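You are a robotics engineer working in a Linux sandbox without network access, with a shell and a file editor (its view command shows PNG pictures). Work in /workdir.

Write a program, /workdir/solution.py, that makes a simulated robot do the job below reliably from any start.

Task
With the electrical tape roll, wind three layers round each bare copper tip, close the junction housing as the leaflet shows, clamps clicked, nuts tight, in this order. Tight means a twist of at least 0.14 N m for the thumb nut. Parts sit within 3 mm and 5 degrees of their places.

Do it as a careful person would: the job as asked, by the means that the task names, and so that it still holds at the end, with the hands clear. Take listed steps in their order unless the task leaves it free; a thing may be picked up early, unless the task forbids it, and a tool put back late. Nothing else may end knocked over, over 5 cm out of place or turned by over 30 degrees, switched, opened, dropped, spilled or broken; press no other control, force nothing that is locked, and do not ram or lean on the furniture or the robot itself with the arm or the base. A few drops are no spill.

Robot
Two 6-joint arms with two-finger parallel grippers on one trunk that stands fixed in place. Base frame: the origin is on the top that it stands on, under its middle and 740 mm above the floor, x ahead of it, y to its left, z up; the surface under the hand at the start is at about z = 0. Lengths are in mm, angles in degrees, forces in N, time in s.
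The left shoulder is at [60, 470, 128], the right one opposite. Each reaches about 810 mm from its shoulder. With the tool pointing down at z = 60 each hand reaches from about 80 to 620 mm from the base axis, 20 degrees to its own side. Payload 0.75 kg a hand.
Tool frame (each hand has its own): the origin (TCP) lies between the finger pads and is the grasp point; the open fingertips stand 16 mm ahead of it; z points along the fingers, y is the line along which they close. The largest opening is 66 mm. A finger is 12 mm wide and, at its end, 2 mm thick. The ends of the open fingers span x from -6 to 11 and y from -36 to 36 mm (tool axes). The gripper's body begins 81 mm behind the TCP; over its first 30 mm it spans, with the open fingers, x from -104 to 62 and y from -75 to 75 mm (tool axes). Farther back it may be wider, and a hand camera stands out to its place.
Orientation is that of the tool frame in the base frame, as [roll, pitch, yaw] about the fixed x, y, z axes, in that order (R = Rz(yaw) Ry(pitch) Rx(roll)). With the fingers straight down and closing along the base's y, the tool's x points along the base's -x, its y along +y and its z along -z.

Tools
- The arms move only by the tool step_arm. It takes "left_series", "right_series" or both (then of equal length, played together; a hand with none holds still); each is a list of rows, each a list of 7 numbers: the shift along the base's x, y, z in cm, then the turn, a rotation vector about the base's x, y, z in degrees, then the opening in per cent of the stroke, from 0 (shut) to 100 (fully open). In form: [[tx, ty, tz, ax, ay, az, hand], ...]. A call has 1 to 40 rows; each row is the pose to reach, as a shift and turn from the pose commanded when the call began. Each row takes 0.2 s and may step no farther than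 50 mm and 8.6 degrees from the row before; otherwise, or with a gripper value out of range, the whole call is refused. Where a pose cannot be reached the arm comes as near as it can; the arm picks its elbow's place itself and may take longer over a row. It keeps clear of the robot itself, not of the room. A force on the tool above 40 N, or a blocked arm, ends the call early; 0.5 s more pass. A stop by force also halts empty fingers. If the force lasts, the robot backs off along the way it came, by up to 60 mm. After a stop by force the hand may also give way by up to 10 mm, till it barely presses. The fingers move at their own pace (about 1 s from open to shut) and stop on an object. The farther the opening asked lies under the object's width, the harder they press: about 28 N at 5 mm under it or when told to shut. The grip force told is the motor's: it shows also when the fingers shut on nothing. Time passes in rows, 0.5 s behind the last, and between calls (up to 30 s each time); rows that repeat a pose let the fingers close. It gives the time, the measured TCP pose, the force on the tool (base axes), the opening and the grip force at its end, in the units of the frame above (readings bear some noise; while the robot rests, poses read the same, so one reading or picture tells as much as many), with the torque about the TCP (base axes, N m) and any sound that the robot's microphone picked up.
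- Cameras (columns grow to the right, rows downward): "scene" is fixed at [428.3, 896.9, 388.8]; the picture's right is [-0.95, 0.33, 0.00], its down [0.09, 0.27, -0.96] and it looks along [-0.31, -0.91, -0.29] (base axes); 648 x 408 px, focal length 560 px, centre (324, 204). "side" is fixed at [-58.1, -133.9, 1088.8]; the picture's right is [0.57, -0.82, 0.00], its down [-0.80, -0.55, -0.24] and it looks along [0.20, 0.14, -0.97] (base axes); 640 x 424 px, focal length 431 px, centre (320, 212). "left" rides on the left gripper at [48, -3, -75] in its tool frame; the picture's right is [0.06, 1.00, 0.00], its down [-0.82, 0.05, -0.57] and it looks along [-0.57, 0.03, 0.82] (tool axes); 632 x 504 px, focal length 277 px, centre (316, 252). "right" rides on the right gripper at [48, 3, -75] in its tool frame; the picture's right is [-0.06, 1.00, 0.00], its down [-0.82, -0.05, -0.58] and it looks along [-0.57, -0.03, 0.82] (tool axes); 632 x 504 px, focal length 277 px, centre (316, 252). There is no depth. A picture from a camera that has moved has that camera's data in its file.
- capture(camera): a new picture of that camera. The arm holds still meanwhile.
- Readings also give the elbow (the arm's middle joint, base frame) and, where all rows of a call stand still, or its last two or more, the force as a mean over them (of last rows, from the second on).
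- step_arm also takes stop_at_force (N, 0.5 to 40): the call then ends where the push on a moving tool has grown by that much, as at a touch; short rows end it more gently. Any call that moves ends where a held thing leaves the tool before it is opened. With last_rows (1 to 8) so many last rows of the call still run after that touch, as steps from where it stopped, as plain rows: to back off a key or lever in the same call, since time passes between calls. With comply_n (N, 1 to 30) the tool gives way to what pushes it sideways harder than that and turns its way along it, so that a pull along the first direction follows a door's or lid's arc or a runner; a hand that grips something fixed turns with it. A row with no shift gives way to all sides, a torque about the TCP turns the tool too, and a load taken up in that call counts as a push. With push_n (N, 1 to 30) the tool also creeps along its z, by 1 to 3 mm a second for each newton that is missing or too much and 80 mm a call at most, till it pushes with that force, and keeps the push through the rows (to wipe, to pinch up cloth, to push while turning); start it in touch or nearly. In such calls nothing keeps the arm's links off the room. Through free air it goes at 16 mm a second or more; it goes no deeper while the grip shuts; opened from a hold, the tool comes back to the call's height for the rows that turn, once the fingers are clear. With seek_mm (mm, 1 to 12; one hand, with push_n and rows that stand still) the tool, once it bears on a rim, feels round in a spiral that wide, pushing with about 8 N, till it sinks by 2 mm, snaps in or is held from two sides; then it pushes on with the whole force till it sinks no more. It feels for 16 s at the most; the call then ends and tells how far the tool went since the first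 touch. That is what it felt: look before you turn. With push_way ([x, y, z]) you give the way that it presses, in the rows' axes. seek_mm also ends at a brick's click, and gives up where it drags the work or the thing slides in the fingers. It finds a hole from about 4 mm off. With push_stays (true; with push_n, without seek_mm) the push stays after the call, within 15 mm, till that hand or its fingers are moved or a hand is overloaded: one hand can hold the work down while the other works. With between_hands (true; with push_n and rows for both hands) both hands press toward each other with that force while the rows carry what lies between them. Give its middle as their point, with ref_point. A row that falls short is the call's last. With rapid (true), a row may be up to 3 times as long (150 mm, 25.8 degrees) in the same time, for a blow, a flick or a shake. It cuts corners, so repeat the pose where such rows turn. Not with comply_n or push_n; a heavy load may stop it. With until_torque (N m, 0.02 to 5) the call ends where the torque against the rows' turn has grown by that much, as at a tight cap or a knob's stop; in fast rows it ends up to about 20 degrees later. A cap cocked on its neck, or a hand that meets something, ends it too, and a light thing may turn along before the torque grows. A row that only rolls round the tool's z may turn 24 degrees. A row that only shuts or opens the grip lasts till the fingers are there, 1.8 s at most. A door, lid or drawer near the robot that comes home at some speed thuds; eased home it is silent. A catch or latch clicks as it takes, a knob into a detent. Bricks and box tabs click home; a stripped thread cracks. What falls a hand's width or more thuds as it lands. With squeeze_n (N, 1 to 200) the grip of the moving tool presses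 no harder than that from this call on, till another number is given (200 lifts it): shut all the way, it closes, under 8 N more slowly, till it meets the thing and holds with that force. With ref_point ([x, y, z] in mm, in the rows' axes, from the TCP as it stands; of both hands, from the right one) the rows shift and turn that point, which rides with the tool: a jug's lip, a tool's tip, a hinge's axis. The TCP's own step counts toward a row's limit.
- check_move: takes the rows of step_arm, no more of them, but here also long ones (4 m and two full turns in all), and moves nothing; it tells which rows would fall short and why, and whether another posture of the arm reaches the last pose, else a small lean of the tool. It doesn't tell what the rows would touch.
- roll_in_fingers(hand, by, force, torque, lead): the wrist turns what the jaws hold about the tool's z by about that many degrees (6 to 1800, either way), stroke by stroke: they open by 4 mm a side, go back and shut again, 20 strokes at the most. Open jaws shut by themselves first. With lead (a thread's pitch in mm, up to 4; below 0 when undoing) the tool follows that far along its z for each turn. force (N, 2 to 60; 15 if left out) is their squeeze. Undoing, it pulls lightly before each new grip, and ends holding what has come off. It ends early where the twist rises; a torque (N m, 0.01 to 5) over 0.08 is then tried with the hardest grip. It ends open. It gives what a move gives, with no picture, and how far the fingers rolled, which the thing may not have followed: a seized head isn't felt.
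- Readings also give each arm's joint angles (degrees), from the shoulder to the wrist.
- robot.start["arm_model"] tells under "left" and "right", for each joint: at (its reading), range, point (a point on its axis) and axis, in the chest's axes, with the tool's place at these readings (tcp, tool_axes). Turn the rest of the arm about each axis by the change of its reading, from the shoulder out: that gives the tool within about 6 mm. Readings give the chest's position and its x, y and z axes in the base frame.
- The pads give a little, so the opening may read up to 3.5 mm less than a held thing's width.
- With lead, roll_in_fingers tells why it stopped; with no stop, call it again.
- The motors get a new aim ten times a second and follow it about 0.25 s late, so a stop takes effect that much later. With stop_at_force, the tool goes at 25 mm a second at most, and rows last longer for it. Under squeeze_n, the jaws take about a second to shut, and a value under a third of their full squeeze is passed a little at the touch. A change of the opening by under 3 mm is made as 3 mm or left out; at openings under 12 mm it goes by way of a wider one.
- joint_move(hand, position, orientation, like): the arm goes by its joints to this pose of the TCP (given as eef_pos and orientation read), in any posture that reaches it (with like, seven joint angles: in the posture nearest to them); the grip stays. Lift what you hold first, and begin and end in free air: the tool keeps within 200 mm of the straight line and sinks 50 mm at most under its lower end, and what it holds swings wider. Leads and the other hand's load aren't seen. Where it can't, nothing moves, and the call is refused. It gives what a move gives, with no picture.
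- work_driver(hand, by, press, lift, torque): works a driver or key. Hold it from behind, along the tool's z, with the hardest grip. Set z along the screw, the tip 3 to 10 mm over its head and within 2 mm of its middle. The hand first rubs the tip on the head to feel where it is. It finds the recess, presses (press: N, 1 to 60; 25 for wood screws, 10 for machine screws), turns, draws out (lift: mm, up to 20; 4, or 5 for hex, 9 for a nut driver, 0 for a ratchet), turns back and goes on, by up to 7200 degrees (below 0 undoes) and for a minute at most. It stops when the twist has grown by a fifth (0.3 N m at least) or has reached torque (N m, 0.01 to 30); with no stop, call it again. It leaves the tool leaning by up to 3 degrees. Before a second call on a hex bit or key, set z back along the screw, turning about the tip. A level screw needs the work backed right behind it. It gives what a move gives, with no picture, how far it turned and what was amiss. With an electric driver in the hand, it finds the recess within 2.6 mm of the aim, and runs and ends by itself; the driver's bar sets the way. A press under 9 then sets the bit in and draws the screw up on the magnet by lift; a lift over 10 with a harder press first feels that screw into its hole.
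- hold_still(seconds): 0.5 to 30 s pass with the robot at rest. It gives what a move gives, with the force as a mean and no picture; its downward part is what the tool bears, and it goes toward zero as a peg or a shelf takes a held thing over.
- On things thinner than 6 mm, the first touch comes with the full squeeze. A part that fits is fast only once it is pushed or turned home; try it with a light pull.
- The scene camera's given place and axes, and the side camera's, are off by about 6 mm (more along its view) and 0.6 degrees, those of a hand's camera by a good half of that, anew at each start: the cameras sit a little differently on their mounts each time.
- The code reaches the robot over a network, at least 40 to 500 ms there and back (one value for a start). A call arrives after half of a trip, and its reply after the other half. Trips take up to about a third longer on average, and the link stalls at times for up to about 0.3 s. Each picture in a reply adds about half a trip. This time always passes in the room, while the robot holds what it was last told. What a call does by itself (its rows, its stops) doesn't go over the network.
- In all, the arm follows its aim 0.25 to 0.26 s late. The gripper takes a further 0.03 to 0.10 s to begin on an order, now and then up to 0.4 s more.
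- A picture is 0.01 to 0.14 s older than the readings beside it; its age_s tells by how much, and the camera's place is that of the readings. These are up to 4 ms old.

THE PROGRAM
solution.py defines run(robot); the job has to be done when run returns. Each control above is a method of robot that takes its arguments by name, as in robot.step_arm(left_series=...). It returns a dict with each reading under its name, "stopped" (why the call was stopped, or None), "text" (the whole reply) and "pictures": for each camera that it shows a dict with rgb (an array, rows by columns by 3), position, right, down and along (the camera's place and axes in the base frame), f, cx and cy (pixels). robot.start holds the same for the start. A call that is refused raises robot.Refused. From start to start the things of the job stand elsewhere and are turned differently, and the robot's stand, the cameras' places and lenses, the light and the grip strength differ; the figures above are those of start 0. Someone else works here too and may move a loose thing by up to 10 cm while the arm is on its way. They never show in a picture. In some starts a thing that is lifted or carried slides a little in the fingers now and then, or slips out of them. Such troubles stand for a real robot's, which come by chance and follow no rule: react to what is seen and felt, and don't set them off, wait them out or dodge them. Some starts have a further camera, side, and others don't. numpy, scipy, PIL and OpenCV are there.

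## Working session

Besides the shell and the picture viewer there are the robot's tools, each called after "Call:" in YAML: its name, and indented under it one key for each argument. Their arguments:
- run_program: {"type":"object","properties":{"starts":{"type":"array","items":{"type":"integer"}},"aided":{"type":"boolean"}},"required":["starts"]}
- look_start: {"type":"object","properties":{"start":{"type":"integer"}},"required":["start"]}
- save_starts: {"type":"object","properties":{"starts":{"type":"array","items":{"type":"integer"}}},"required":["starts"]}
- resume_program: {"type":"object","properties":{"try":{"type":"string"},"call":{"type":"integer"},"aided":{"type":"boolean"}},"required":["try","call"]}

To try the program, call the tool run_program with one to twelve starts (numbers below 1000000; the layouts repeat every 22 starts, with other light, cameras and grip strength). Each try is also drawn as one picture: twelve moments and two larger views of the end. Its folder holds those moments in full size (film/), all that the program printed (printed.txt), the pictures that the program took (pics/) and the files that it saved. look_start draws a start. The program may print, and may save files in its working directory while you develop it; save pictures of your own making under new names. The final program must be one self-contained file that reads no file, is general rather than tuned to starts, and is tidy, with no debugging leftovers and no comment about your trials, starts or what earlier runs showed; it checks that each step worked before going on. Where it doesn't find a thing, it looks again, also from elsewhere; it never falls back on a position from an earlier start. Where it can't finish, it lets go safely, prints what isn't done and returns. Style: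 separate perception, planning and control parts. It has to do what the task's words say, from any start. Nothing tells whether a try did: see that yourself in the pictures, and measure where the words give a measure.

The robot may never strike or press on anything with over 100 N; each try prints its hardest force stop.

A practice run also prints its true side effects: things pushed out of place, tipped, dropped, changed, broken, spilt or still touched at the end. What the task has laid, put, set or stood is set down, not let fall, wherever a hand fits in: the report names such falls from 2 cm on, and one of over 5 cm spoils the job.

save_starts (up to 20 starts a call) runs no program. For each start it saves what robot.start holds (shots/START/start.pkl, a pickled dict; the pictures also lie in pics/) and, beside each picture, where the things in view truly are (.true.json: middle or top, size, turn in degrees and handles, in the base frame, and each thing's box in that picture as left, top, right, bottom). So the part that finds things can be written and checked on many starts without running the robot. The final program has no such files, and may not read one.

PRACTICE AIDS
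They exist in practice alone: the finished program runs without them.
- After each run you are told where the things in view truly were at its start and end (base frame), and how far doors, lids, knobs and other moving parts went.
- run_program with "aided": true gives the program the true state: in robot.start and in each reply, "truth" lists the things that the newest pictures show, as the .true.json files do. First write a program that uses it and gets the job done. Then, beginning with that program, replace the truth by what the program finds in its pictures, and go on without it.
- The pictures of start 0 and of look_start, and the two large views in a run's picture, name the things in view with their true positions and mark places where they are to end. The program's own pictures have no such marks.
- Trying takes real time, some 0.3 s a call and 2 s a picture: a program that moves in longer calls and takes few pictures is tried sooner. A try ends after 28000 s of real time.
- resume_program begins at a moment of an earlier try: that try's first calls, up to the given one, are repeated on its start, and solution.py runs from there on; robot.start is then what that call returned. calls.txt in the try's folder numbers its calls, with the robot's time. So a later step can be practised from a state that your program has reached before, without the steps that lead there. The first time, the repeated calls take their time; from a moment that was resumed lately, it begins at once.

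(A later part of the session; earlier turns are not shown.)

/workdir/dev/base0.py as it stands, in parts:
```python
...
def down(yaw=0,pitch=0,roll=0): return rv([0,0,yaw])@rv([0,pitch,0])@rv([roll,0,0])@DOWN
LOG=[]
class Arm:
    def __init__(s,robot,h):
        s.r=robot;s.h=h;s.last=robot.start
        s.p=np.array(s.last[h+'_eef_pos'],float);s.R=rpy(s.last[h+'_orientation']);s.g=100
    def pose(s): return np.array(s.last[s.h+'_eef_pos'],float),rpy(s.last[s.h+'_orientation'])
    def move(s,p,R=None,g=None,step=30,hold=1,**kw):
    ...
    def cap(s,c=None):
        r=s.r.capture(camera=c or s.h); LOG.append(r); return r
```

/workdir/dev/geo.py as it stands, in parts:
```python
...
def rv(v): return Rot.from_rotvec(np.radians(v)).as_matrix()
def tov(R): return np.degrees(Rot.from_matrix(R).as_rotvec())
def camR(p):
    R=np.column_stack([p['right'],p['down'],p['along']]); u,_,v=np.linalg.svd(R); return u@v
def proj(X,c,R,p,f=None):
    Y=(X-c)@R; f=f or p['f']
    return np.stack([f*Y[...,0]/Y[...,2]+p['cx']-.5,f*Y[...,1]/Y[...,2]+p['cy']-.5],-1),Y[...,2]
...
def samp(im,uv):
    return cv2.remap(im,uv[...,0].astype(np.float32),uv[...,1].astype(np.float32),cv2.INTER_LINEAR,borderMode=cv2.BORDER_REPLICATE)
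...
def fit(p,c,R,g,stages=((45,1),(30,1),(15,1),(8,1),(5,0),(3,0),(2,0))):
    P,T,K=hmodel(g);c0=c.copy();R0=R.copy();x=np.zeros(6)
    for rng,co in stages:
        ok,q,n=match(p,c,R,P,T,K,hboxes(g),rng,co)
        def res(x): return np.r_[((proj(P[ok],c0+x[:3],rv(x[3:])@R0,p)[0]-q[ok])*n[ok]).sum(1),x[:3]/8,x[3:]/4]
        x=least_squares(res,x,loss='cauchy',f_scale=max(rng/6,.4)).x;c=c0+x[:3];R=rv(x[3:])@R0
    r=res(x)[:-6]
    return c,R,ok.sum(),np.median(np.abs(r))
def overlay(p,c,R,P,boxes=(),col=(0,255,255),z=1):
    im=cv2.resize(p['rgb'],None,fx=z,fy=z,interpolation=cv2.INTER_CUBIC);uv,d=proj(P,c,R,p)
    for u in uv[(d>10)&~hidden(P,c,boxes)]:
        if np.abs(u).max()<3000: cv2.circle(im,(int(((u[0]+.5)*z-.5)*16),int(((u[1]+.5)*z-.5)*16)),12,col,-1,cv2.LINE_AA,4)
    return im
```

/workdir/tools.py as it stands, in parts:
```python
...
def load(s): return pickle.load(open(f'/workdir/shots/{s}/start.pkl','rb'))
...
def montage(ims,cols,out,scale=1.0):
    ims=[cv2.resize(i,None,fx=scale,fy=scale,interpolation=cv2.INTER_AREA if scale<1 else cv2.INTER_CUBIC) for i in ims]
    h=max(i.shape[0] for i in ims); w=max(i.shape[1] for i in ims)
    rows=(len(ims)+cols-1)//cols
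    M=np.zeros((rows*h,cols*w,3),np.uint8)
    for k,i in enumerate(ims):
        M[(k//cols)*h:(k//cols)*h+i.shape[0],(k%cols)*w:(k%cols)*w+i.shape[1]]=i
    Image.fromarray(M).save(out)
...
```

View /workdir/pics/m1.png

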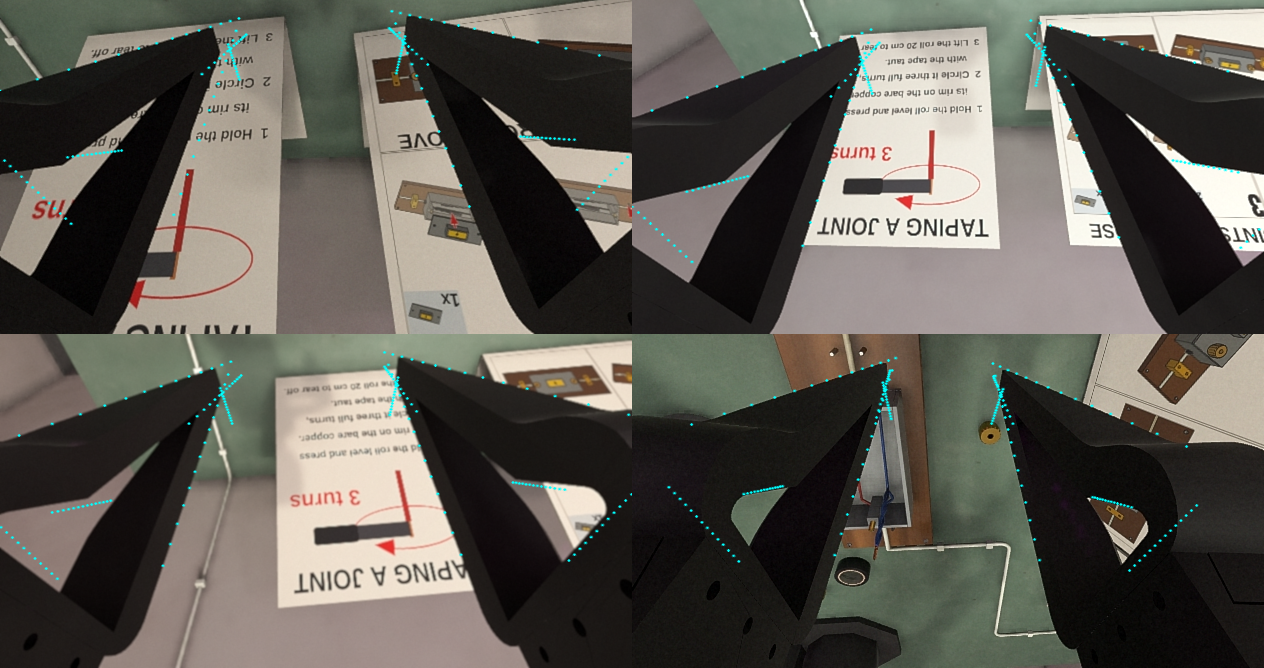

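```bash
cd /workdir; python3 - <<'EOF'
s=open('dev/base0.py').read()
s=s.replace("r=s.r.capture(camera=c or s.h); LOG.append(r); return r","r=s.r.capture(camera=c or s.h); r['read']={k:v for k,v in s.last.items() if k not in('pictures','text','truth')}; r['cmd']=(s.p,s.R); LOG.append(r); return r")
import re
s=re.sub(r"print\(s.h,'cmd'.*","MV.append((s.h,p,R,{k:v for k,v in s.last.items() if k.startswith(s.h) or k=='clock'}))\n        if s.last['stopped']: print(s.h,p,s.last['stopped'])",s)
s=s.replace("LOG=[]","LOG=[];MV=[]")
open('dev/base0.py','w').write(s)
EOF
cat dev/base0.py > solution.py; cat >> solution.py <<'EOF'
def run(robot):
    L=Arm(robot,'left');R=Arm(robot,'right')
    tr=robot.start['truth']; tr=tr if isinstance(tr,list) else tr['things']
    hy=[t for t in tr if t['name']=='junction housing'][0]['centre'][1]
    rng=np.random.default_rng(1)
    R.move([230,-330,220],down(0,0));L.move([230,330,220],down(0,0))
    for A,sg in((L,1),(R,-1)):
        A.move([150,sg*300,130],down(0,20))
        for g in(100,75,50,25,0):
            A.move(A.p,g=g,hold=6);A.cap()
        A.move([200,sg*280,200],down(0,0),g=100)
        for k in range(16):
            yaw=rng.uniform(-110,20)*sg;pitch=rng.uniform(-20,20);roll=rng.uniform(-12,12);z=rng.uniform(145,230)
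            Rr=down(yaw,pitch,roll);look=Rr@np.array([-.25,0,1.]);cam=np.array([180,hy+sg*rng.uniform(20,100),20])-look*(z+55)/-look[2]
            p=cam-Rr@np.array([48,0,-75.]);p[0]=np.clip(p[0],130,270)
            A.move(p,Rr);A.cap()
        for p,o in(([260,sg*250+hy,90],(-70*sg,-15)),([100,sg*260+hy,90],(-60*sg,-15)),([180,sg*260+hy,70],(-90*sg,-35)),([120,sg*240+hy,100],(0,0,-sg*0)),([180,sg*140+hy,70],(-90*sg,0))):
            A.move([A.p[0],A.p[1],150]) if A.p[2]>120 else 0
            A.move([p[0],p[1],A.p[2]],down(*o));A.move(p);A.cap()
        MV.append('fr')
        p0=np.array([180,sg*150+hy,80.]);A.move(p0)
        for ax in range(3):
            for d in(2,4,6,8,10,14,10,6,2,-2,-6,-10,-14,-10,-6,-2,2,0):
                q=p0.copy();q[ax]+=d;A.move(q,hold=0)
        MV.append('end')
        A.move([180,sg*160+hy,160]);A.move([230,sg*330,220],down(0,0))
    pickle.dump(LOG,open('log.pkl','wb'));pickle.dump((MV,hy,robot.start['arm_model']),open('mv.pkl','wb'))
EOF
```

```text
(no output)
```

Call:
run_program:
  starts: [0,4,9]
  aided: true

```text
start 0: the program ran to its end; ended at 265 s after 236 calls; force stops 0; side effects: none; picture: runs/005_start0/film.png
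truly, at the start (base frame, mm): electrical tape roll middle [120.0, -220.0, 9.0], turned 107.0 degrees; junction housing middle [180.0, 0.0, 29.0], turned -90.0 degrees; junction cover middle [213.0, 310.0, 10.0], turned -105.0 degrees; lead clamp middle [79.0, 167.0, 8.0], turned 93.0 degrees; thumb nut middle [306.0, 19.0, 8.0], turned -46.0 degrees; lead clamp middle [93.0, 289.0, 8.0], turned 99.0 degrees; thumb nut middle [56.0, -273.0, 8.0], turned -149.0 degrees; blue twisted joint middle [194.0, -45.0, 62.0], turned to 0.0 degrees (shut 0.0, open 90.0); red twisted joint middle [166.0, 45.0, 62.0], turned to 0.0 degrees (shut 0.0, open 90.0); leaflet middle [497.0, 123.0, 133.0], turned -90.0 degrees; jointed plug lead middle [310.0, 281.0, 5.0]; taping card middle [526.0, -235.0, 133.0], turned -88.0 degrees; dead lead plug middle [361.0, 490.0, 8.0], turned -175.0 degrees
truly, at the end (base frame, mm): electrical tape roll middle [120.0, -220.0, 9.0], turned 107.0 degrees; junction housing middle [180.0, 0.0, 29.0], turned -90.0 degrees; junction cover middle [213.0, 310.0, 10.0], turned -105.0 degrees; lead clamp middle [79.0, 167.0, 8.0], turned 93.0 degrees; thumb nut middle [306.0, 19.0, 8.0], turned -46.0 degrees; lead clamp middle [93.0, 289.0, 8.0], turned 99.0 degrees; thumb nut middle [56.0, -273.0, 8.0], turned -149.0 degrees; jointed plug lead middle [310.0, 281.0, 5.0]; dead lead plug middle [361.0, 490.0, 8.0], turned -175.0 degrees; blue twisted joint middle [194.0, -45.0, 62.0], turned to 0.0 degrees (shut 0.0, open 90.0); taping card middle [526.0, -235.0, 133.0], turned -88.0 degrees; red twisted joint middle [166.0, 45.0, 62.0], turned to 0.0 degrees (shut 0.0, open 90.0); leaflet middle [497.0, 123.0, 133.0], turned -90.0 degrees
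truly, parts that move: blue twisted joint turns from 0 (shut) to 90 (open) degrees: 0 at the start, 0 to 0 on the way, 0 at the end; red twisted joint turns from 0 (shut) to 90 (open) degrees: 0 at the start, 0 to 0 on the way, 0 at the end

start 4: the program ran to its end; ended at 298 s after 236 calls; force stops 0; side effects: none; picture: runs/005_start4/film.png
truly, at the start (base frame, mm): electrical tape roll middle [198.0, -370.0, 9.0], turned -8.0 degrees; junction housing middle [180.0, -50.0, 29.0], turned -90.0 degrees; junction cover middle [246.0, 276.0, 10.0], turned -73.0 degrees; lead clamp middle [74.0, 219.0, 8.0], turned -128.0 degrees; thumb nut middle [35.0, -238.0, 8.0], turned 66.0 degrees; lead clamp middle [17.0, 338.0, 8.0], turned -176.0 degrees; thumb nut middle [85.0, -26.0, 8.0], turned -36.0 degrees; blue twisted joint middle [194.0, -95.0, 62.0], turned to 0.0 degrees (shut 0.0, open 90.0); red twisted joint middle [166.0, -5.0, 62.0], turned to 0.0 degrees (shut 0.0, open 90.0); jointed plug lead middle [310.0, 231.0, 5.0]; leaflet middle [512.0, 48.0, 133.0], turned -91.0 degrees; dead lead plug middle [361.0, 440.0, 8.0], turned -175.0 degrees; taping card middle [495.0, -371.0, 133.0], turned -93.0 degrees
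truly, at the end (base frame, mm): electrical tape roll middle [198.0, -370.0, 9.0], turned -8.0 degrees; junction housing middle [180.0, -50.0, 29.0], turned -90.0 degrees; junction cover middle [246.0, 276.0, 10.0], turned -73.0 degrees; lead clamp middle [74.0, 219.0, 8.0], turned -128.0 degrees; thumb nut middle [35.0, -238.0, 8.0], turned 66.0 degrees; lead clamp middle [17.0, 338.0, 8.0], turned -176.0 degrees; thumb nut middle [85.0, -26.0, 8.0], turned -36.0 degrees; dead lead plug middle [361.0, 440.0, 8.0], turned -175.0 degrees; jointed plug lead middle [310.0, 231.0, 5.0]; blue twisted joint middle [194.0, -95.0, 62.0], turned to 0.0 degrees (shut 0.0, open 90.0); taping card middle [495.0, -371.0, 133.0], turned -93.0 degrees; red twisted joint middle [166.0, -5.0, 62.0], turned to 0.0 degrees (shut 0.0, open 90.0); leaflet middle [512.0, 48.0, 133.0], turned -91.0 degrees
truly, parts that move: blue twisted joint turns from 0 (shut) to 90 (open) degrees: 0 at the start, 0 to 0 on the way, 0 at the end; red twisted joint turns from 0 (shut) to 90 (open) degrees: 0 at the start, 0 to 0 on the way, 0 at the end

start 9: the program ran to its end; ended at 301 s after 236 calls; force stops 0; side effects: none; picture: runs/005_start9/film.png
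truly, at the start (base frame, mm): electrical tape roll middle [39.0, -326.0, 9.0], turned -61.0 degrees; junction housing middle [180.0, 0.0, 29.0], turned -90.0 degrees; junction cover middle [238.0, 447.0, 10.0], turned -55.0 degrees; lead clamp middle [88.0, 230.0, 8.0], turned -123.0 degrees; thumb nut middle [43.0, -105.0, 8.0], turned 116.0 degrees; lead clamp middle [20.0, 280.0, 8.0], turned -42.0 degrees; thumb nut middle [92.0, -173.0, 8.0], turned 148.0 degrees; taping card middle [492.0, -294.0, 133.0], turned -81.0 degrees; dead lead plug middle [361.0, 490.0, 8.0], turned -175.0 degrees; jointed plug lead middle [311.0, 281.0, 5.0]; leaflet middle [497.0, 98.0, 133.0], turned -88.0 degrees; red twisted joint middle [166.0, 45.0, 62.0], turned to 0.0 degrees (shut 0.0, open 90.0)
truly, at the end (base frame, mm): electrical tape roll middle [39.0, -326.0, 9.0], turned -61.0 degrees; junction housing middle [180.0, 0.0, 29.0], turned -90.0 degrees; junction cover middle [238.0, 447.0, 10.0], turned -55.0 degrees; lead clamp middle [88.0, 230.0, 8.0], turned -123.0 degrees; thumb nut middle [43.0, -105.0, 8.0], turned 116.0 degrees; lead clamp middle [20.0, 280.0, 8.0], turned -42.0 degrees; thumb nut middle [92.0, -173.0, 8.0], turned 148.0 degrees; jointed plug lead middle [311.0, 281.0, 5.0]; taping card middle [492.0, -294.0, 133.0], turned -81.0 degrees; dead lead plug middle [361.0, 490.0, 8.0], turned -175.0 degrees; blue twisted joint middle [194.0, -45.0, 62.0], turned to 0.0 degrees (shut 0.0, open 90.0); red twisted joint middle [166.0, 45.0, 62.0], turned to 0.0 degrees (shut 0.0, open 90.0); leaflet middle [497.0, 98.0, 133.0], turned -88.0 degrees
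truly, parts that move: red twisted joint turns from 0 (shut) to 90 (open) degrees: 0 at the start, 0 to 0 on the way, 0 at the end; blue twisted joint turns from 0 (shut) to 90 (open) degrees: 0 at the start, 0 to 0 on the way, 0 at the end
```

```bash
ls /workdir/runs
```

```text
003_start0
004_start0
005_start0
005_start4
005_start9
```

```bash
cd /workdir; cat > dev/fing.py <<'EOF'
import sys; sys.path.insert(0,'dev')
from geo import *
from scipy.sparse import lil_matrix
from scipy.optimize._numdiff import approx_derivative
V=[]
for s in range(22):
    st=load(s)
    for h in('left','right'):
        p=dict(st['pictures'][h]);Rt=Rot.from_euler('xyz',st[h+'_orientation'],degrees=True).as_matrix()
        p.update(c0=Rt.T@(p['position']-st[h+'_eef_pos']),R0=Rt.T@camR(p),gap=st[h+'_finger_gap'],h=h,id=len(V));V.append(p)
nom={h:(np.mean([p['c0'] for p in V if p['h']==h],0),Rot.from_matrix([p['R0'] for p in V if p['h']==h]).mean().as_matrix()) for h in('left','right')}
for p in V: p['c0'],p['R0']=nom[p['h']]
for s in(0,4,9):
    L=pickle.load(open(f'runs/005_start{s}/log.pkl','rb'))
    for k in(0,1,2,3,26,27,28,29):
        h=list(L[k]['pictures'])[0];p=dict(L[k]['pictures'][h]);rd=L[k]['read']
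        Rt=Rot.from_euler('xyz',rd[h+'_orientation'],degrees=True).as_matrix()
        if s==0: print(h,rd[h+'_finger_gap'],np.round(Rt.T@(p['position']-rd[h+'_eef_pos']),1))
        p.update(c0=nom[h][0],R0=nom[h][1],gap=rd[h+'_finger_gap'],h=h,id=2*s+(h=='right'),free=k%26>0);V.append(p)
p=V[0]
def back(u,v,y):
    c=p['c0']+[4,-.6,-3.4];d=p['R0']@[(u-315.5)/p['f'],(v-251.5)/p['f'],1];X=c+d*(-y-33.05-c[1])/d[1];return np.array([X[0],-X[1]-33.05,X[2]])
LN=np.array([[back(217,198,2),back(30,249,26)],[back(222.5,200,0),back(225,219,0)],[back(223.5,226,0),back(140,430,4)],
 [back(96,318.5,15),back(38,326,20)],[back(15,363,18),back(55,399,18)]])
print(np.round(LN,1).tolist());NL=len(LN)
n=14;t=(np.arange(n)+.5)/n
def model(LN,gap):
    X=(LN[:,:1]+t[None,:,None]*(LN[:,1:]-LN[:,:1])).reshape(-1,3)+[0,gap/2,0];T=np.repeat(LN[:,1]-LN[:,0],n,0);T/=np.linalg.norm(T,axis=1,keepdims=True)
    return np.vstack([X,X*[1,-1,1]]),np.vstack([T,T*[1,-1,1]])
pol=np.repeat([-1,1,1,1,-1],n)*-1.;pol=None
def mt(p,c,R,X,T,rng):
    global pol
    uv,z=proj(X,c,R,p);tt=proj(X+T*.1,c,R,p)[0]-uv;tt/=np.linalg.norm(tt,axis=1,keepdims=True);nn=np.stack([-tt[:,1],tt[:,0]],1)
    if 'L' not in p: p['L']=cv2.GaussianBlur(p['rgb'].astype(np.float32).mean(2),(0,0),.7)
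    s=np.arange(-rng,rng+.01,.5);Ls=samp(p['L'],uv[:,None]+s[None,:,None]*nn[:,None]);pr=gaussian_filter1d(Ls,1.2,axis=1,order=1)
    if pol is None: pol=np.sign(pr.sum(1).reshape(-1,n).sum(1))[NL:];pol=np.repeat(np.r_[-pol,pol],n);print(pol[::n])
    pr*=pol[:,None];pr2=pr*(Ls<np.roll(Ls,0)+1)/(Ls+10)**1.5 if rng>4 else pr
    j=pr2[:,1:-1].argmax(1)+1;i=np.arange(len(X));a,b,d=pr[i,j-1],pr[i,j],pr[i,j+1]
    ok=(b>2)&(uv[:,0]>3)&(uv[:,0]<628)&(uv[:,1]<500)
    if p.get('free'): ok&=np.tile(np.repeat([1,1,1,0,0],n),2)>0;ok&=~np.tile(np.r_[t>.5,np.zeros(4*n,bool)],2)
    if rng<=4: ok&=(b>=a)&(b>=d)
    off=s[j]+np.clip(.25*(a-d)/np.minimum(a-2*b+d,-1e-6),-.5,.5)
    return ok,uv+off[:,None]*nn,nn
Y=np.zeros((44,6));Y[0,:3]=[4,-.6,-3.4]
def cam(p,Y): y=Y[p['id']];return p['c0']+y[:3],rv(y[3:])@p['R0']
L0=LN.copy();m=NL*6
for it,rng in enumerate((6,30,30,20,10,6,4,3,3,2)):
    M=[mt(p,*cam(p,Y),*model(LN,p['gap']),rng) for p in V]
    if it==0: continue
    def res(x):
        L=x[:m].reshape(NL,2,3);Y=x[m:].reshape(44,6);o=[]
        for p,(ok,q,nn) in zip(V,M):
            o.append(((proj(model(L,p['gap'])[0][ok],*cam(p,Y),p)[0]-q[ok])*nn[ok]).sum(1))
        al=L0[:,1]-L0[:,0];al/=np.linalg.norm(al,axis=1,keepdims=True)
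        return np.concatenate(o+[(Y/[3,3,3,.4,.4,.4]).ravel()*.5,(L-L0).ravel()*(.05 if it>2 else 3)])
    x=np.r_[LN.ravel(),Y.ravel()]
    S=lil_matrix((len(res(x)),len(x)));r=0
    for p,mm in zip(V,M): k=mm[0].sum();S[r:r+k,:m]=1;S[r:r+k,m+6*p['id']:m+6+6*p['id']]=1;r+=k
    for j in range(264): S[r+j,m+j]=1
    for j in range(m): S[r+264+j,j]=1
    for _ in range(6):
        f=res(x);J=approx_derivative(res,x,sparsity=S,method='2-point',abs_step=1e-4).toarray();w=np.ones(len(f));w[:r]=1/(1+(f[:r]/max(.4,rng/6))**2)
        x=x-np.linalg.solve(J.T@(J*w[:,None]),J.T@(w*f))
    LN=x[:m].reshape(NL,2,3);Y=x[m:].reshape(44,6);print(rng,np.median(np.abs(f[:r])),r)
print(np.round(LN,2).tolist());print(Y.mean(0),Y.std(0));print(np.round(Y[[0,1,8,9,18,19]],2))
pickle.dump((LN,Y,nom),open('dev/fing.pkl','wb'))
montage([overlay(p,*cam(p,Y),model(LN,p['gap'])[0])[170:] for p in (V[3],V[11],V[17],V[46])],2,'pics/m1.png')
EOF
python3 dev/fing.py
```

```text
left 66.1 [ 48.5  -2.2 -73.9]
left 50.0 [ 48.5  -2.2 -73.9]
left 32.9 [ 48.5  -2.2 -73.9]
left 17.1 [ 48.5  -2.1 -73.8]
right 66.1 [ 48.3   3.8 -74. ]
right 50.0 [ 48.6   3.8 -73.9]
right 32.9 [ 48.4   3.6 -73.9]
right 17.1 [ 48.3   3.5 -73.9]
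[[[9.8, 2.0, 13.5], [17.0, 26.0, -30.7]], [[9.4, 0.0, 13.0], [2.0, 0.0, 12.8]], [[0.6, 0.0, 10.1], [-16.2, 4.0, -50.2]], [[2.8, 15.0, -36.0], [7.5, 20.0, -42.2]], [[7.2, 18.0, -49.7], [-5.9, 18.0, -49.1]]]
[-1.  1.  1.  1.  1.  1. -1. -1. -1. -1.]
30 0.7575548354889885 7627
30 0.4941459448694523 7715
20 0.3338175752683288 7501
10 0.3587945929902432 5233
6 0.22675667192337778 2842
4 0.12128257838939227 5097
3 0.08949531521039056 4464
3 0.1199854604761521 5136
2 0.07756111284841749 4132
[[[8.81, 2.3, 16.53], [19.68, 23.9, -35.69]], [[8.27, 0.85, 19.31], [7.0, 1.74, 22.04]], [[-8.22, 1.92, -2.63], [-21.57, 5.63, -38.95]], [[2.81, 15.0, -35.99], [7.53, 20.0, -42.24]], [[7.18, 18.0, -49.73], [-5.95, 18.0, -49.11]]]
[ 1.75566703e-02 -4.64839996e-01 -2.47699236e-02 -4.60995247e-02
 -1.67097445e-04  4.85722596e-02] [2.49873836 1.728655   2.89709236 0.19148333 0.19756674 0.23147706]
[[ 4.41  0.14 -3.55 -0.28 -0.01 -0.1 ]
 [ 3.11 -2.59 -3.11 -0.02  0.08  0.41]
 [-2.95 -0.02  1.44 -0.19 -0.03 -0.22]
 [ 2.92 -2.83 -2.75  0.09  0.12  0.12]
 [-1.07 -0.98 -0.44 -0.04  0.13 -0.19]
 [-1.9   1.83 -0.9   0.06 -0.08 -0.15]]
```

View /workdir/pics/m1.png

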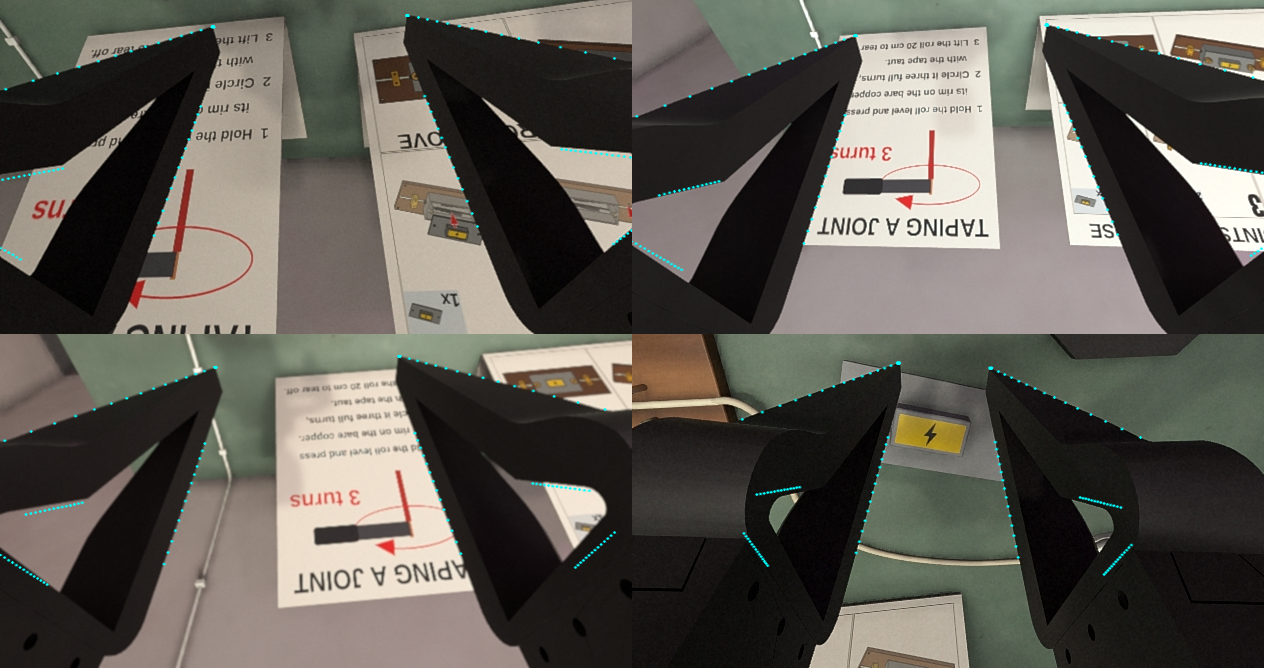

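```bash
cd /workdir; python3 - <<'EOF'
s=open('dev/fing.py').read()
s=s.replace("LN=np.array([[back(217,198,2),back(30,249,26)],[back(222.5,200,0),back(225,219,0)],[back(223.5,226,0),back(140,430,4)],\n [back(96,318.5,15),back(38,326,20)],[back(15,363,18),back(55,399,18)]])",
"LN=np.array([[back(217,198,2.3),back(30,249,23)],[back(222.7,200,.2),back(225.3,219,.2)],[back(223.5,226,.4),back(140,430,6)],\n [back(96,318.5,15),back(38,326,17)],[back(15,363,15),back(55,399,15)]])")
s=s.replace("[4,-.6,-3.4]","[4.4,.1,-3.5]")
s=s.replace("if rng<=4: ok&=","if rng>=10: ok&=np.tile(np.repeat([1,0,1,0,0],n),2)>0\n    if rng<=4: ok&=")
s=s.replace("(L-L0).ravel()*(.05 if it>2 else 3)]","((L-L0)+20*((L-L0)*al[:,None]).sum(2,keepdims=True)*al[:,None]).ravel()*(.1 if it>2 else 3)]")
s=s.replace("r+264+j,j]=1","r+264+j,j//3*3:j//3*3+3]=1")
s=s.replace("(6,30,30,20,10,6,4,3,3,2)","(4,30,30,20,10,8,8,6,4,3,3,2)")
s=s.replace("pol=np.sign(pr.sum(1).reshape(-1,n).sum(1))[NL:];pol=np.repeat(np.r_[-pol,pol],n)","pol=np.array([1,-1,-1,-1,-1.])*np.sign(pr.sum(1).reshape(-1,n).sum(1))[NL];print(np.round(pr.sum(1).reshape(-1,n).sum(1)));pol=np.sign(pr.sum(1).reshape(-1,n).sum(1))[NL:];pol=np.repeat(np.r_[-pol,pol],n)")
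open('dev/fing.py','w').write(s)
EOF
python3 dev/fing.py
```

```text
left 66.1 [ 48.5  -2.2 -73.9]
left 50.0 [ 48.5  -2.2 -73.9]
left 32.9 [ 48.5  -2.2 -73.9]
left 17.1 [ 48.5  -2.1 -73.8]
right 66.1 [ 48.3   3.8 -74. ]
right 50.0 [ 48.6   3.8 -73.9]
right 32.9 [ 48.4   3.6 -73.9]
right 17.1 [ 48.3   3.5 -73.9]
[[[8.9, 2.3, 16.2], [18.9, 23.0, -32.7]], [[8.4, 0.2, 15.8], [0.7, 0.2, 15.7]], [[-0.9, 0.4, 13.1], [-21.3, 6.0, -48.1]], [[2.4, 15.0, -35.4], [10.0, 17.0, -43.9]], [[9.7, 15.0, -51.1], [-2.8, 15.0, -50.6]]]
[ -805.   501.   190.   914.   329.  1366. -1406. -1952. -2205. -1748.]
[-1.  1.  1.  1.  1.  1. -1. -1. -1. -1.]
30 0.46566601667615615 3548
30 0.416675287835338 3549
20 0.32833193767308977 3547
10 0.20752130321660256 3509
8 0.2411037436803678 7369
8 0.24995011145966117 6397
6 0.21625096287237205 6592
4 0.12028820882179923 6274
3 0.11437999288461807 6364
3 0.11633730019926063 6389
2 0.12822061430209197 7072
[[[9.02, 2.15, 16.19], [18.83, 23.4, -32.53]], [[8.41, -0.04, 16.25], [0.67, -0.11, 16.13]], [[-1.72, 0.21, 13.39], [-23.87, 6.42, -47.23]], [[6.67, 7.52, -33.55], [11.64, 7.26, -44.64]], [[9.56, 7.82, -55.06], [-2.98, 7.44, -55.24]]]
[ 0.04866766 -0.19079525 -0.01762335 -0.02449687  0.00055965  0.1317699 ] [2.6129311  2.15438301 4.22158655 0.25462085 0.20671551 0.49277947]
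[[ 4.79 -0.04 -4.03 -0.38 -0.12 -0.14]
 [ 3.52 -2.46 -3.78  0.06 -0.01  0.43]
 [-2.68 -0.04  0.49 -0.2   0.02 -0.21]
 [ 3.39 -2.64 -3.47  0.19  0.    0.17]
 [-0.76 -1.08 -1.33 -0.1   0.14 -0.2 ]
 [-1.6   1.64 -2.15 -0.05  0.01 -0.2 ]]
```

View /workdir/pics/m1.png

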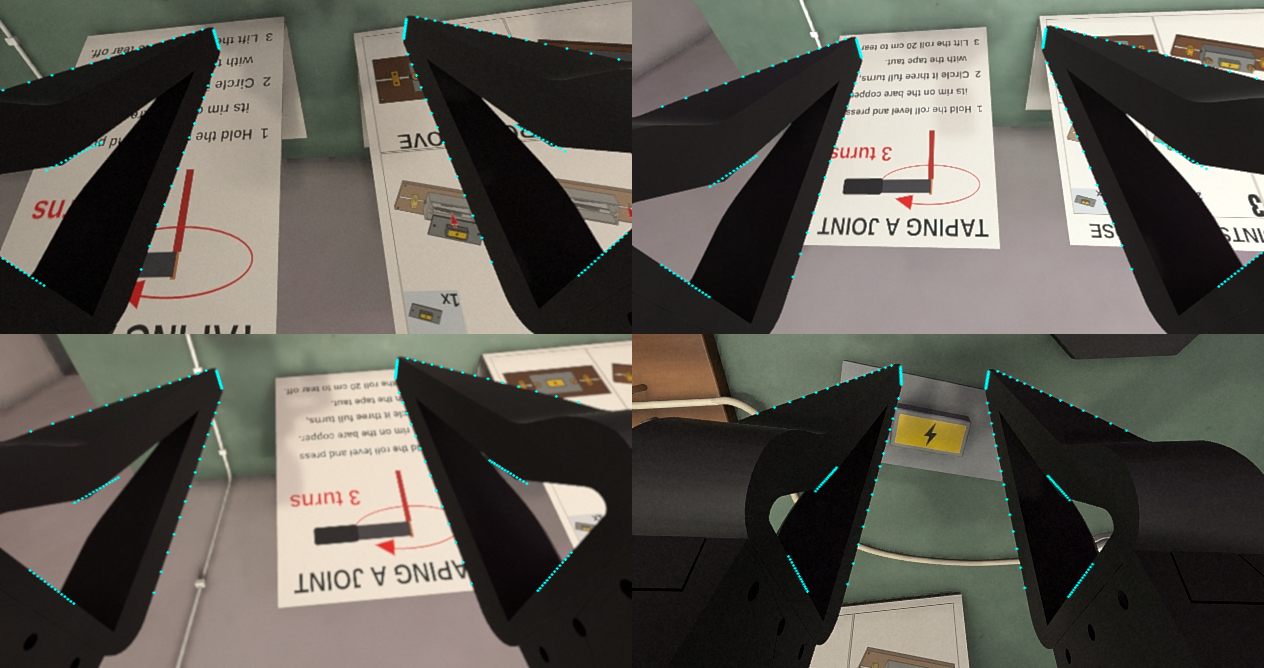

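```bash
cd /workdir; python3 - <<'EOF'
s=open('dev/fing.py').read()
s=s.replace("LN=np.array([[back(217","LN=np.array([[[9.02, 2.15, 16.19], [18.83, 23.4, -32.53]], [[8.41, -0.04, 16.25], [0.67, -0.11, 16.13]], [[-1.72, 0.21, 13.39], [-23.87, 6.42, -47.23]], [[6.67, 7.52, -33.55], [11.64, 7.26, -44.64]], [[9.56, 7.82, -55.06], [-2.98, 7.44, -55.24]]]);_=np.array([[back(217")
s=s.replace("    if rng<=4: ok&=","    ok&=np.tile(np.repeat([1,1,1,0,1],n),2)>0\n    if rng<=4: ok&=")
s=s.replace("if s==0: print(h,rd","if 0: print(h,rd").replace("print(np.round(Y[[0,1,8,9,18,19]],2))","print(np.round(np.abs(Y).max(0),2))")
open('dev/fing.py','w').write(s)
EOF
python3 dev/fing.py | tail -6
cat > dev/kin.py <<'EOF'
import sys; sys.path.insert(0,'dev')
from geo import *
LN,Y,nom=pickle.load(open('dev/fing.pkl','rb'))
g=dict(bx=60.,by=160,bz=11.8,ox=40,oy=75,oz=47.6,ix=36.4,iy=71.45)
D={}
for s in(0,4,9):
    L=pickle.load(open(f'runs/005_start{s}/log.pkl','rb'));MV,hy,am=pickle.load(open(f'runs/005_start{s}/mv.pkl','rb'));H=np.array([180,hy,0.])
    for k,r in enumerate(L):
        if k%26<5: continue
        h=list(r['pictures'])[0];p=r['pictures'][h];rd=r['read'];y=Y[2*s+(h=='right')]
        Rt=Rot.from_euler('xyz',rd[h+'_orientation'],degrees=True).as_matrix();pt=np.array(rd[h+'_eef_pos'])
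        cm=nom[h][0]+y[:3];Rm=rv(y[3:])@nom[h][1]
        c,R,n,e=fit(p,pt+Rt@cm-H,Rt@Rm,g)
        c,R,n,e=fit(p,c,R,g,((8,1),(4,0),(2,0)))
        RT=R@Rm.T;pT=c+H-RT@cm
        D.setdefault((s,h),[]).append(dict(p=pt,R=Rt,q=np.array(rd[h+'_joint angles']),pT=pT,RT=RT,n=n,e=e,F=rd[h+'_ft_force'],M=rd[h+'_moment'],cmd=r['cmd'],am=am[h]))
        if s==0 or e>.25: print(s,h[0],np.round(pt),np.round(pT-pt,1),np.round(tov(RT@Rt.T),1),n,round(e,2))
pickle.dump(D,open('dev/kin.pkl','wb'))
EOF
python3 dev/kin.py
```

```text
3 0.10577669320094767 5917
3 0.10616519485613661 5917
2 0.10420095437765098 5915
[[[8.93, 2.29, 16.23], [18.95, 23.04, -32.66]], [[8.41, -0.04, 16.27], [0.67, -0.11, 16.15]], [[-1.76, 0.21, 13.4], [-23.91, 6.42, -47.21]], [[6.67, 7.52, -33.55], [11.64, 7.26, -44.64]], [[9.56, 7.84, -55.03], [-2.98, 7.34, -55.27]]]
[ 0.01003174 -0.19851559  0.00092874 -0.02878365  0.00041192  0.13068016] [2.57380347 2.15402991 4.23216161 0.26499681 0.20668726 0.50009106]
[ 5.46  5.67 11.05  0.74  0.53  1.58]
0 l [233.  40. 212.] [ 4.8  2.3 -2.6] [ 4.1 -3.7 -2.8] 382 0.13
0 l [200.   7. 179.] [ 6.9  3.1 -2.3] [ 3.4 -3.6 -2.6] 361 0.14
0 l [172.  60. 203.] [12.5  4.1 -1.6] [ 3.8 -3.3 -3.7] 509 0.27
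0 l [152.  87. 172.] [ 9.8  2.9 -1.4] [ 3.7 -4.7 -4. ] 444 0.15
0 l [131. 115. 235.] [13.   3.1  2.3] [ 3.1 -4.6 -3. ] 574 0.17
0 l [181. 111. 162.] [10.6  5.8 -2. ] [ 4.  -3.5 -4.5] 416 0.18
0 l [130. 119. 221.] [14.   2.1  3.5] [ 3.2 -4.5 -3.2] 443 0.14
0 l [130.  13. 199.] [-100.8  -80.5  -71.4] [ 14.3 -35.   14.1] 306 0.68
0 l [200.  71. 158.] [ 8.8  4.9 -1.5] [ 4.  -3.5 -4. ] 338 0.21
0 l [168.  78. 150.] [12.1  3.5  1.8] [ 3.6 -3.5 -4. ] 349 0.2
0 l [205.  53. 202.] [ 7.6  5.2 -4.3] [ 3.9 -3.8 -3.5] 435 0.17
0 l [147.  35. 210.] [9.5 1.6 3.9] [ 3.4 -3.7 -2.3] 480 0.16
0 l [136. 184. 227.] [12.8  4.5 -2. ] [ 3.6 -4.9 -3.3] 631 0.14
0 l [145. 160. 222.] [13.   4.7 -1. ] [ 3.6 -4.3 -3.4] 590 0.14
0 l [152.  86. 180.] [11.5  2.6  2.1] [ 3.6 -4.3 -3.7] 513 0.18
0 l [147. 100. 205.] [12.   1.9  3.9] [ 3.6 -4.1 -3.2] 519 0.14
0 l [258. 250.  96.] [ 3.7  5.5 -5.8] [ 4.6 -1.4 -6. ] 274 0.17
0 l [101. 263.  94.] [13.9  5.4 -0.8] [ 3.  -4.7 -5.3] 576 0.2
0 l [178. 261.  75.] [-5.7  4.7 -9.3] [ 3.2 -1.6 -7.3] 407 0.34
0 l [118. 246.  96.] [14.3  1.6 -0.7] [ 5.3 -3.9 -5.3] 48 0.11
0 l [178. 142.  73.] [ 9.4  5.7 -1.8] [ 3.7 -3.4 -5.8] 512 0.14
0 r [ 151. -124.  178.] [-6.7  9.6  1.7] [ 1.8 -1.7  1.4] 479 0.16
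0 r [154. -29. 171.] [-7.7 10.2 -4. ] [ 1.8 -1.4  1.4] 426 0.13
0 r [143. -49. 158.] [-8.7 10.3 -1.5] [ 2.  -1.5  1.8] 433 0.16
0 r [ 148. -139.  197.] [-6.6  9.1  2.2] [ 1.8 -1.7  1.1] 573 0.2
0 r [ 165. -125.  204.] [-3.1  9.6  1.9] [ 1.6 -1.4  0.7] 499 0.19
0 r [149. -48. 231.] [-7.  11.8 -1.5] [ 1.6 -1.4  0.9] 542 0.19
0 r [ 136. -159.  233.] [-8.9  9.7  1.6] [ 1.9 -1.9  1.2] 638 0.2
0 r [172. -95. 209.] [-6.1  9.9 -1.2] [ 1.8 -1.9  1. ] 473 0.14
0 r [207. -56. 170.] [-3.7  9.2 -3.6] [ 1.4 -1.9  0.3] 354 0.15
0 r [133. -90. 188.] [-9.5 10.3  0.9] [ 1.8 -1.4  1.6] 503 0.17
0 r [ 210. -109.  213.] [-4.9  8.9 -1.5] [ 1.3 -2.4  0.4] 519 0.15
0 r [184. -93. 203.] [-2.1  9.5  0.5] [ 1.5 -1.4  0.5] 520 0.24
0 r [166. -71. 165.] [-7.5 10.1 -1.6] [ 1.7 -1.7  1.3] 470 0.13
0 r [142. -62. 193.] [-7.9 10.3 -0.1] [ 2.  -1.7  1.3] 501 0.16
0 r [148.  -5. 224.] [-7.4 10.6 -3.1] [ 2.1 -1.8  1. ] 541 0.13
0 r [136. -92. 179.] [-8.6 10.5 -0.5] [ 1.9 -1.5  1.6] 496 0.14
0 r [ 259. -252.   99.] [-1.2  4.3  1.6] [ 0.4 -2.7  0.9] 200 0.14
0 r [ 101. -262.  100.] [-8.7  7.3  2.4] [ 2.1 -1.4  1.8] 587 0.24
0 r [ 178. -260.   81.] [-0.7 -2.  -1.1] [-0.5 -3.  -0.2] 477 0.3
0 r [ 119. -247.  103.] [-5.3  8.4  0.5] [ 1.5 -2.   1.3] 99 0.14
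0 r [ 179. -140.   79.] [-5.4  8.1 -2. ] [ 1.8 -1.9  1.3] 509 0.15
4 l [151. 102. 246.] [ -4.4 -11.4   6.3] [-1.4 -3.6 -0.1] 600 0.27
4 l [151. 107. 240.] [ -4.7 -11.8   7.3] [-1.4 -3.4 -0.3] 544 0.3
4 l [155. 171. 248.] [-1.9 -8.9  6.7] [-0.6 -3.3 -0.2] 599 0.35
4 l [120. 251. 116.] [-3.1 -7.9  5.1] [-1.3 -3.5 -1.7] 468 0.34
4 l [198. 251.  95.] [-8.2  5.7  6.5] [ 3.9 -3.1 -1.3] 492 0.4
4 l [138. 233. 116.] [ -6.2 -15.4  16.7] [ 3.2 -4.7 -1. ] 135 0.27
4 r [ 142. -112.  192.] [ 3.9 -7.3  2.5] [-1.   2.3 -0.6] 531 0.28
4 r [ 180. -313.   79.] [2.4 0.3 4.8] [ 1.8  1.9 -0.1] 505 0.37
9 l [173.  58. 204.] [ 3.5 -0.7  3. ] [0.2 0.9 0.2] 459 0.28
9 l [100. 262.  92.] [-0.6  1.1  2.6] [-0.2  0.   0.1] 585 0.29
9 l [180. 261.  74.] [-0.3  0.7  1.2] [-0.2  0.4 -0.2] 462 0.37
9 r [ 153. -125.  172.] [-0.1  4.   2.6] [ 0.8 -0.7 -2.8] 472 0.25
9 r [ 150. -140.  190.] [-1.   4.   2.9] [ 0.8 -0.5 -2.9] 490 0.29
9 r [ 135. -156.  228.] [-1.7  3.9  3. ] [ 1.2 -0.6 -2.9] 631 0.28
9 r [134. -89. 181.] [-1.5  4.9  3.1] [ 1.4 -0.6 -2.7] 454 0.28
9 r [143. -61. 187.] [-0.6  4.3  1.4] [ 1.2 -1.2 -2.9] 506 0.25
9 r [ 102. -262.   96.] [-1.7  1.9  2.9] [ 1.2 -0.5 -2.3] 543 0.39
9 r [ 179. -264.   76.] [-0.9 -2.2 -1.3] [-0.5  1.1 -1.9] 489 0.36
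```

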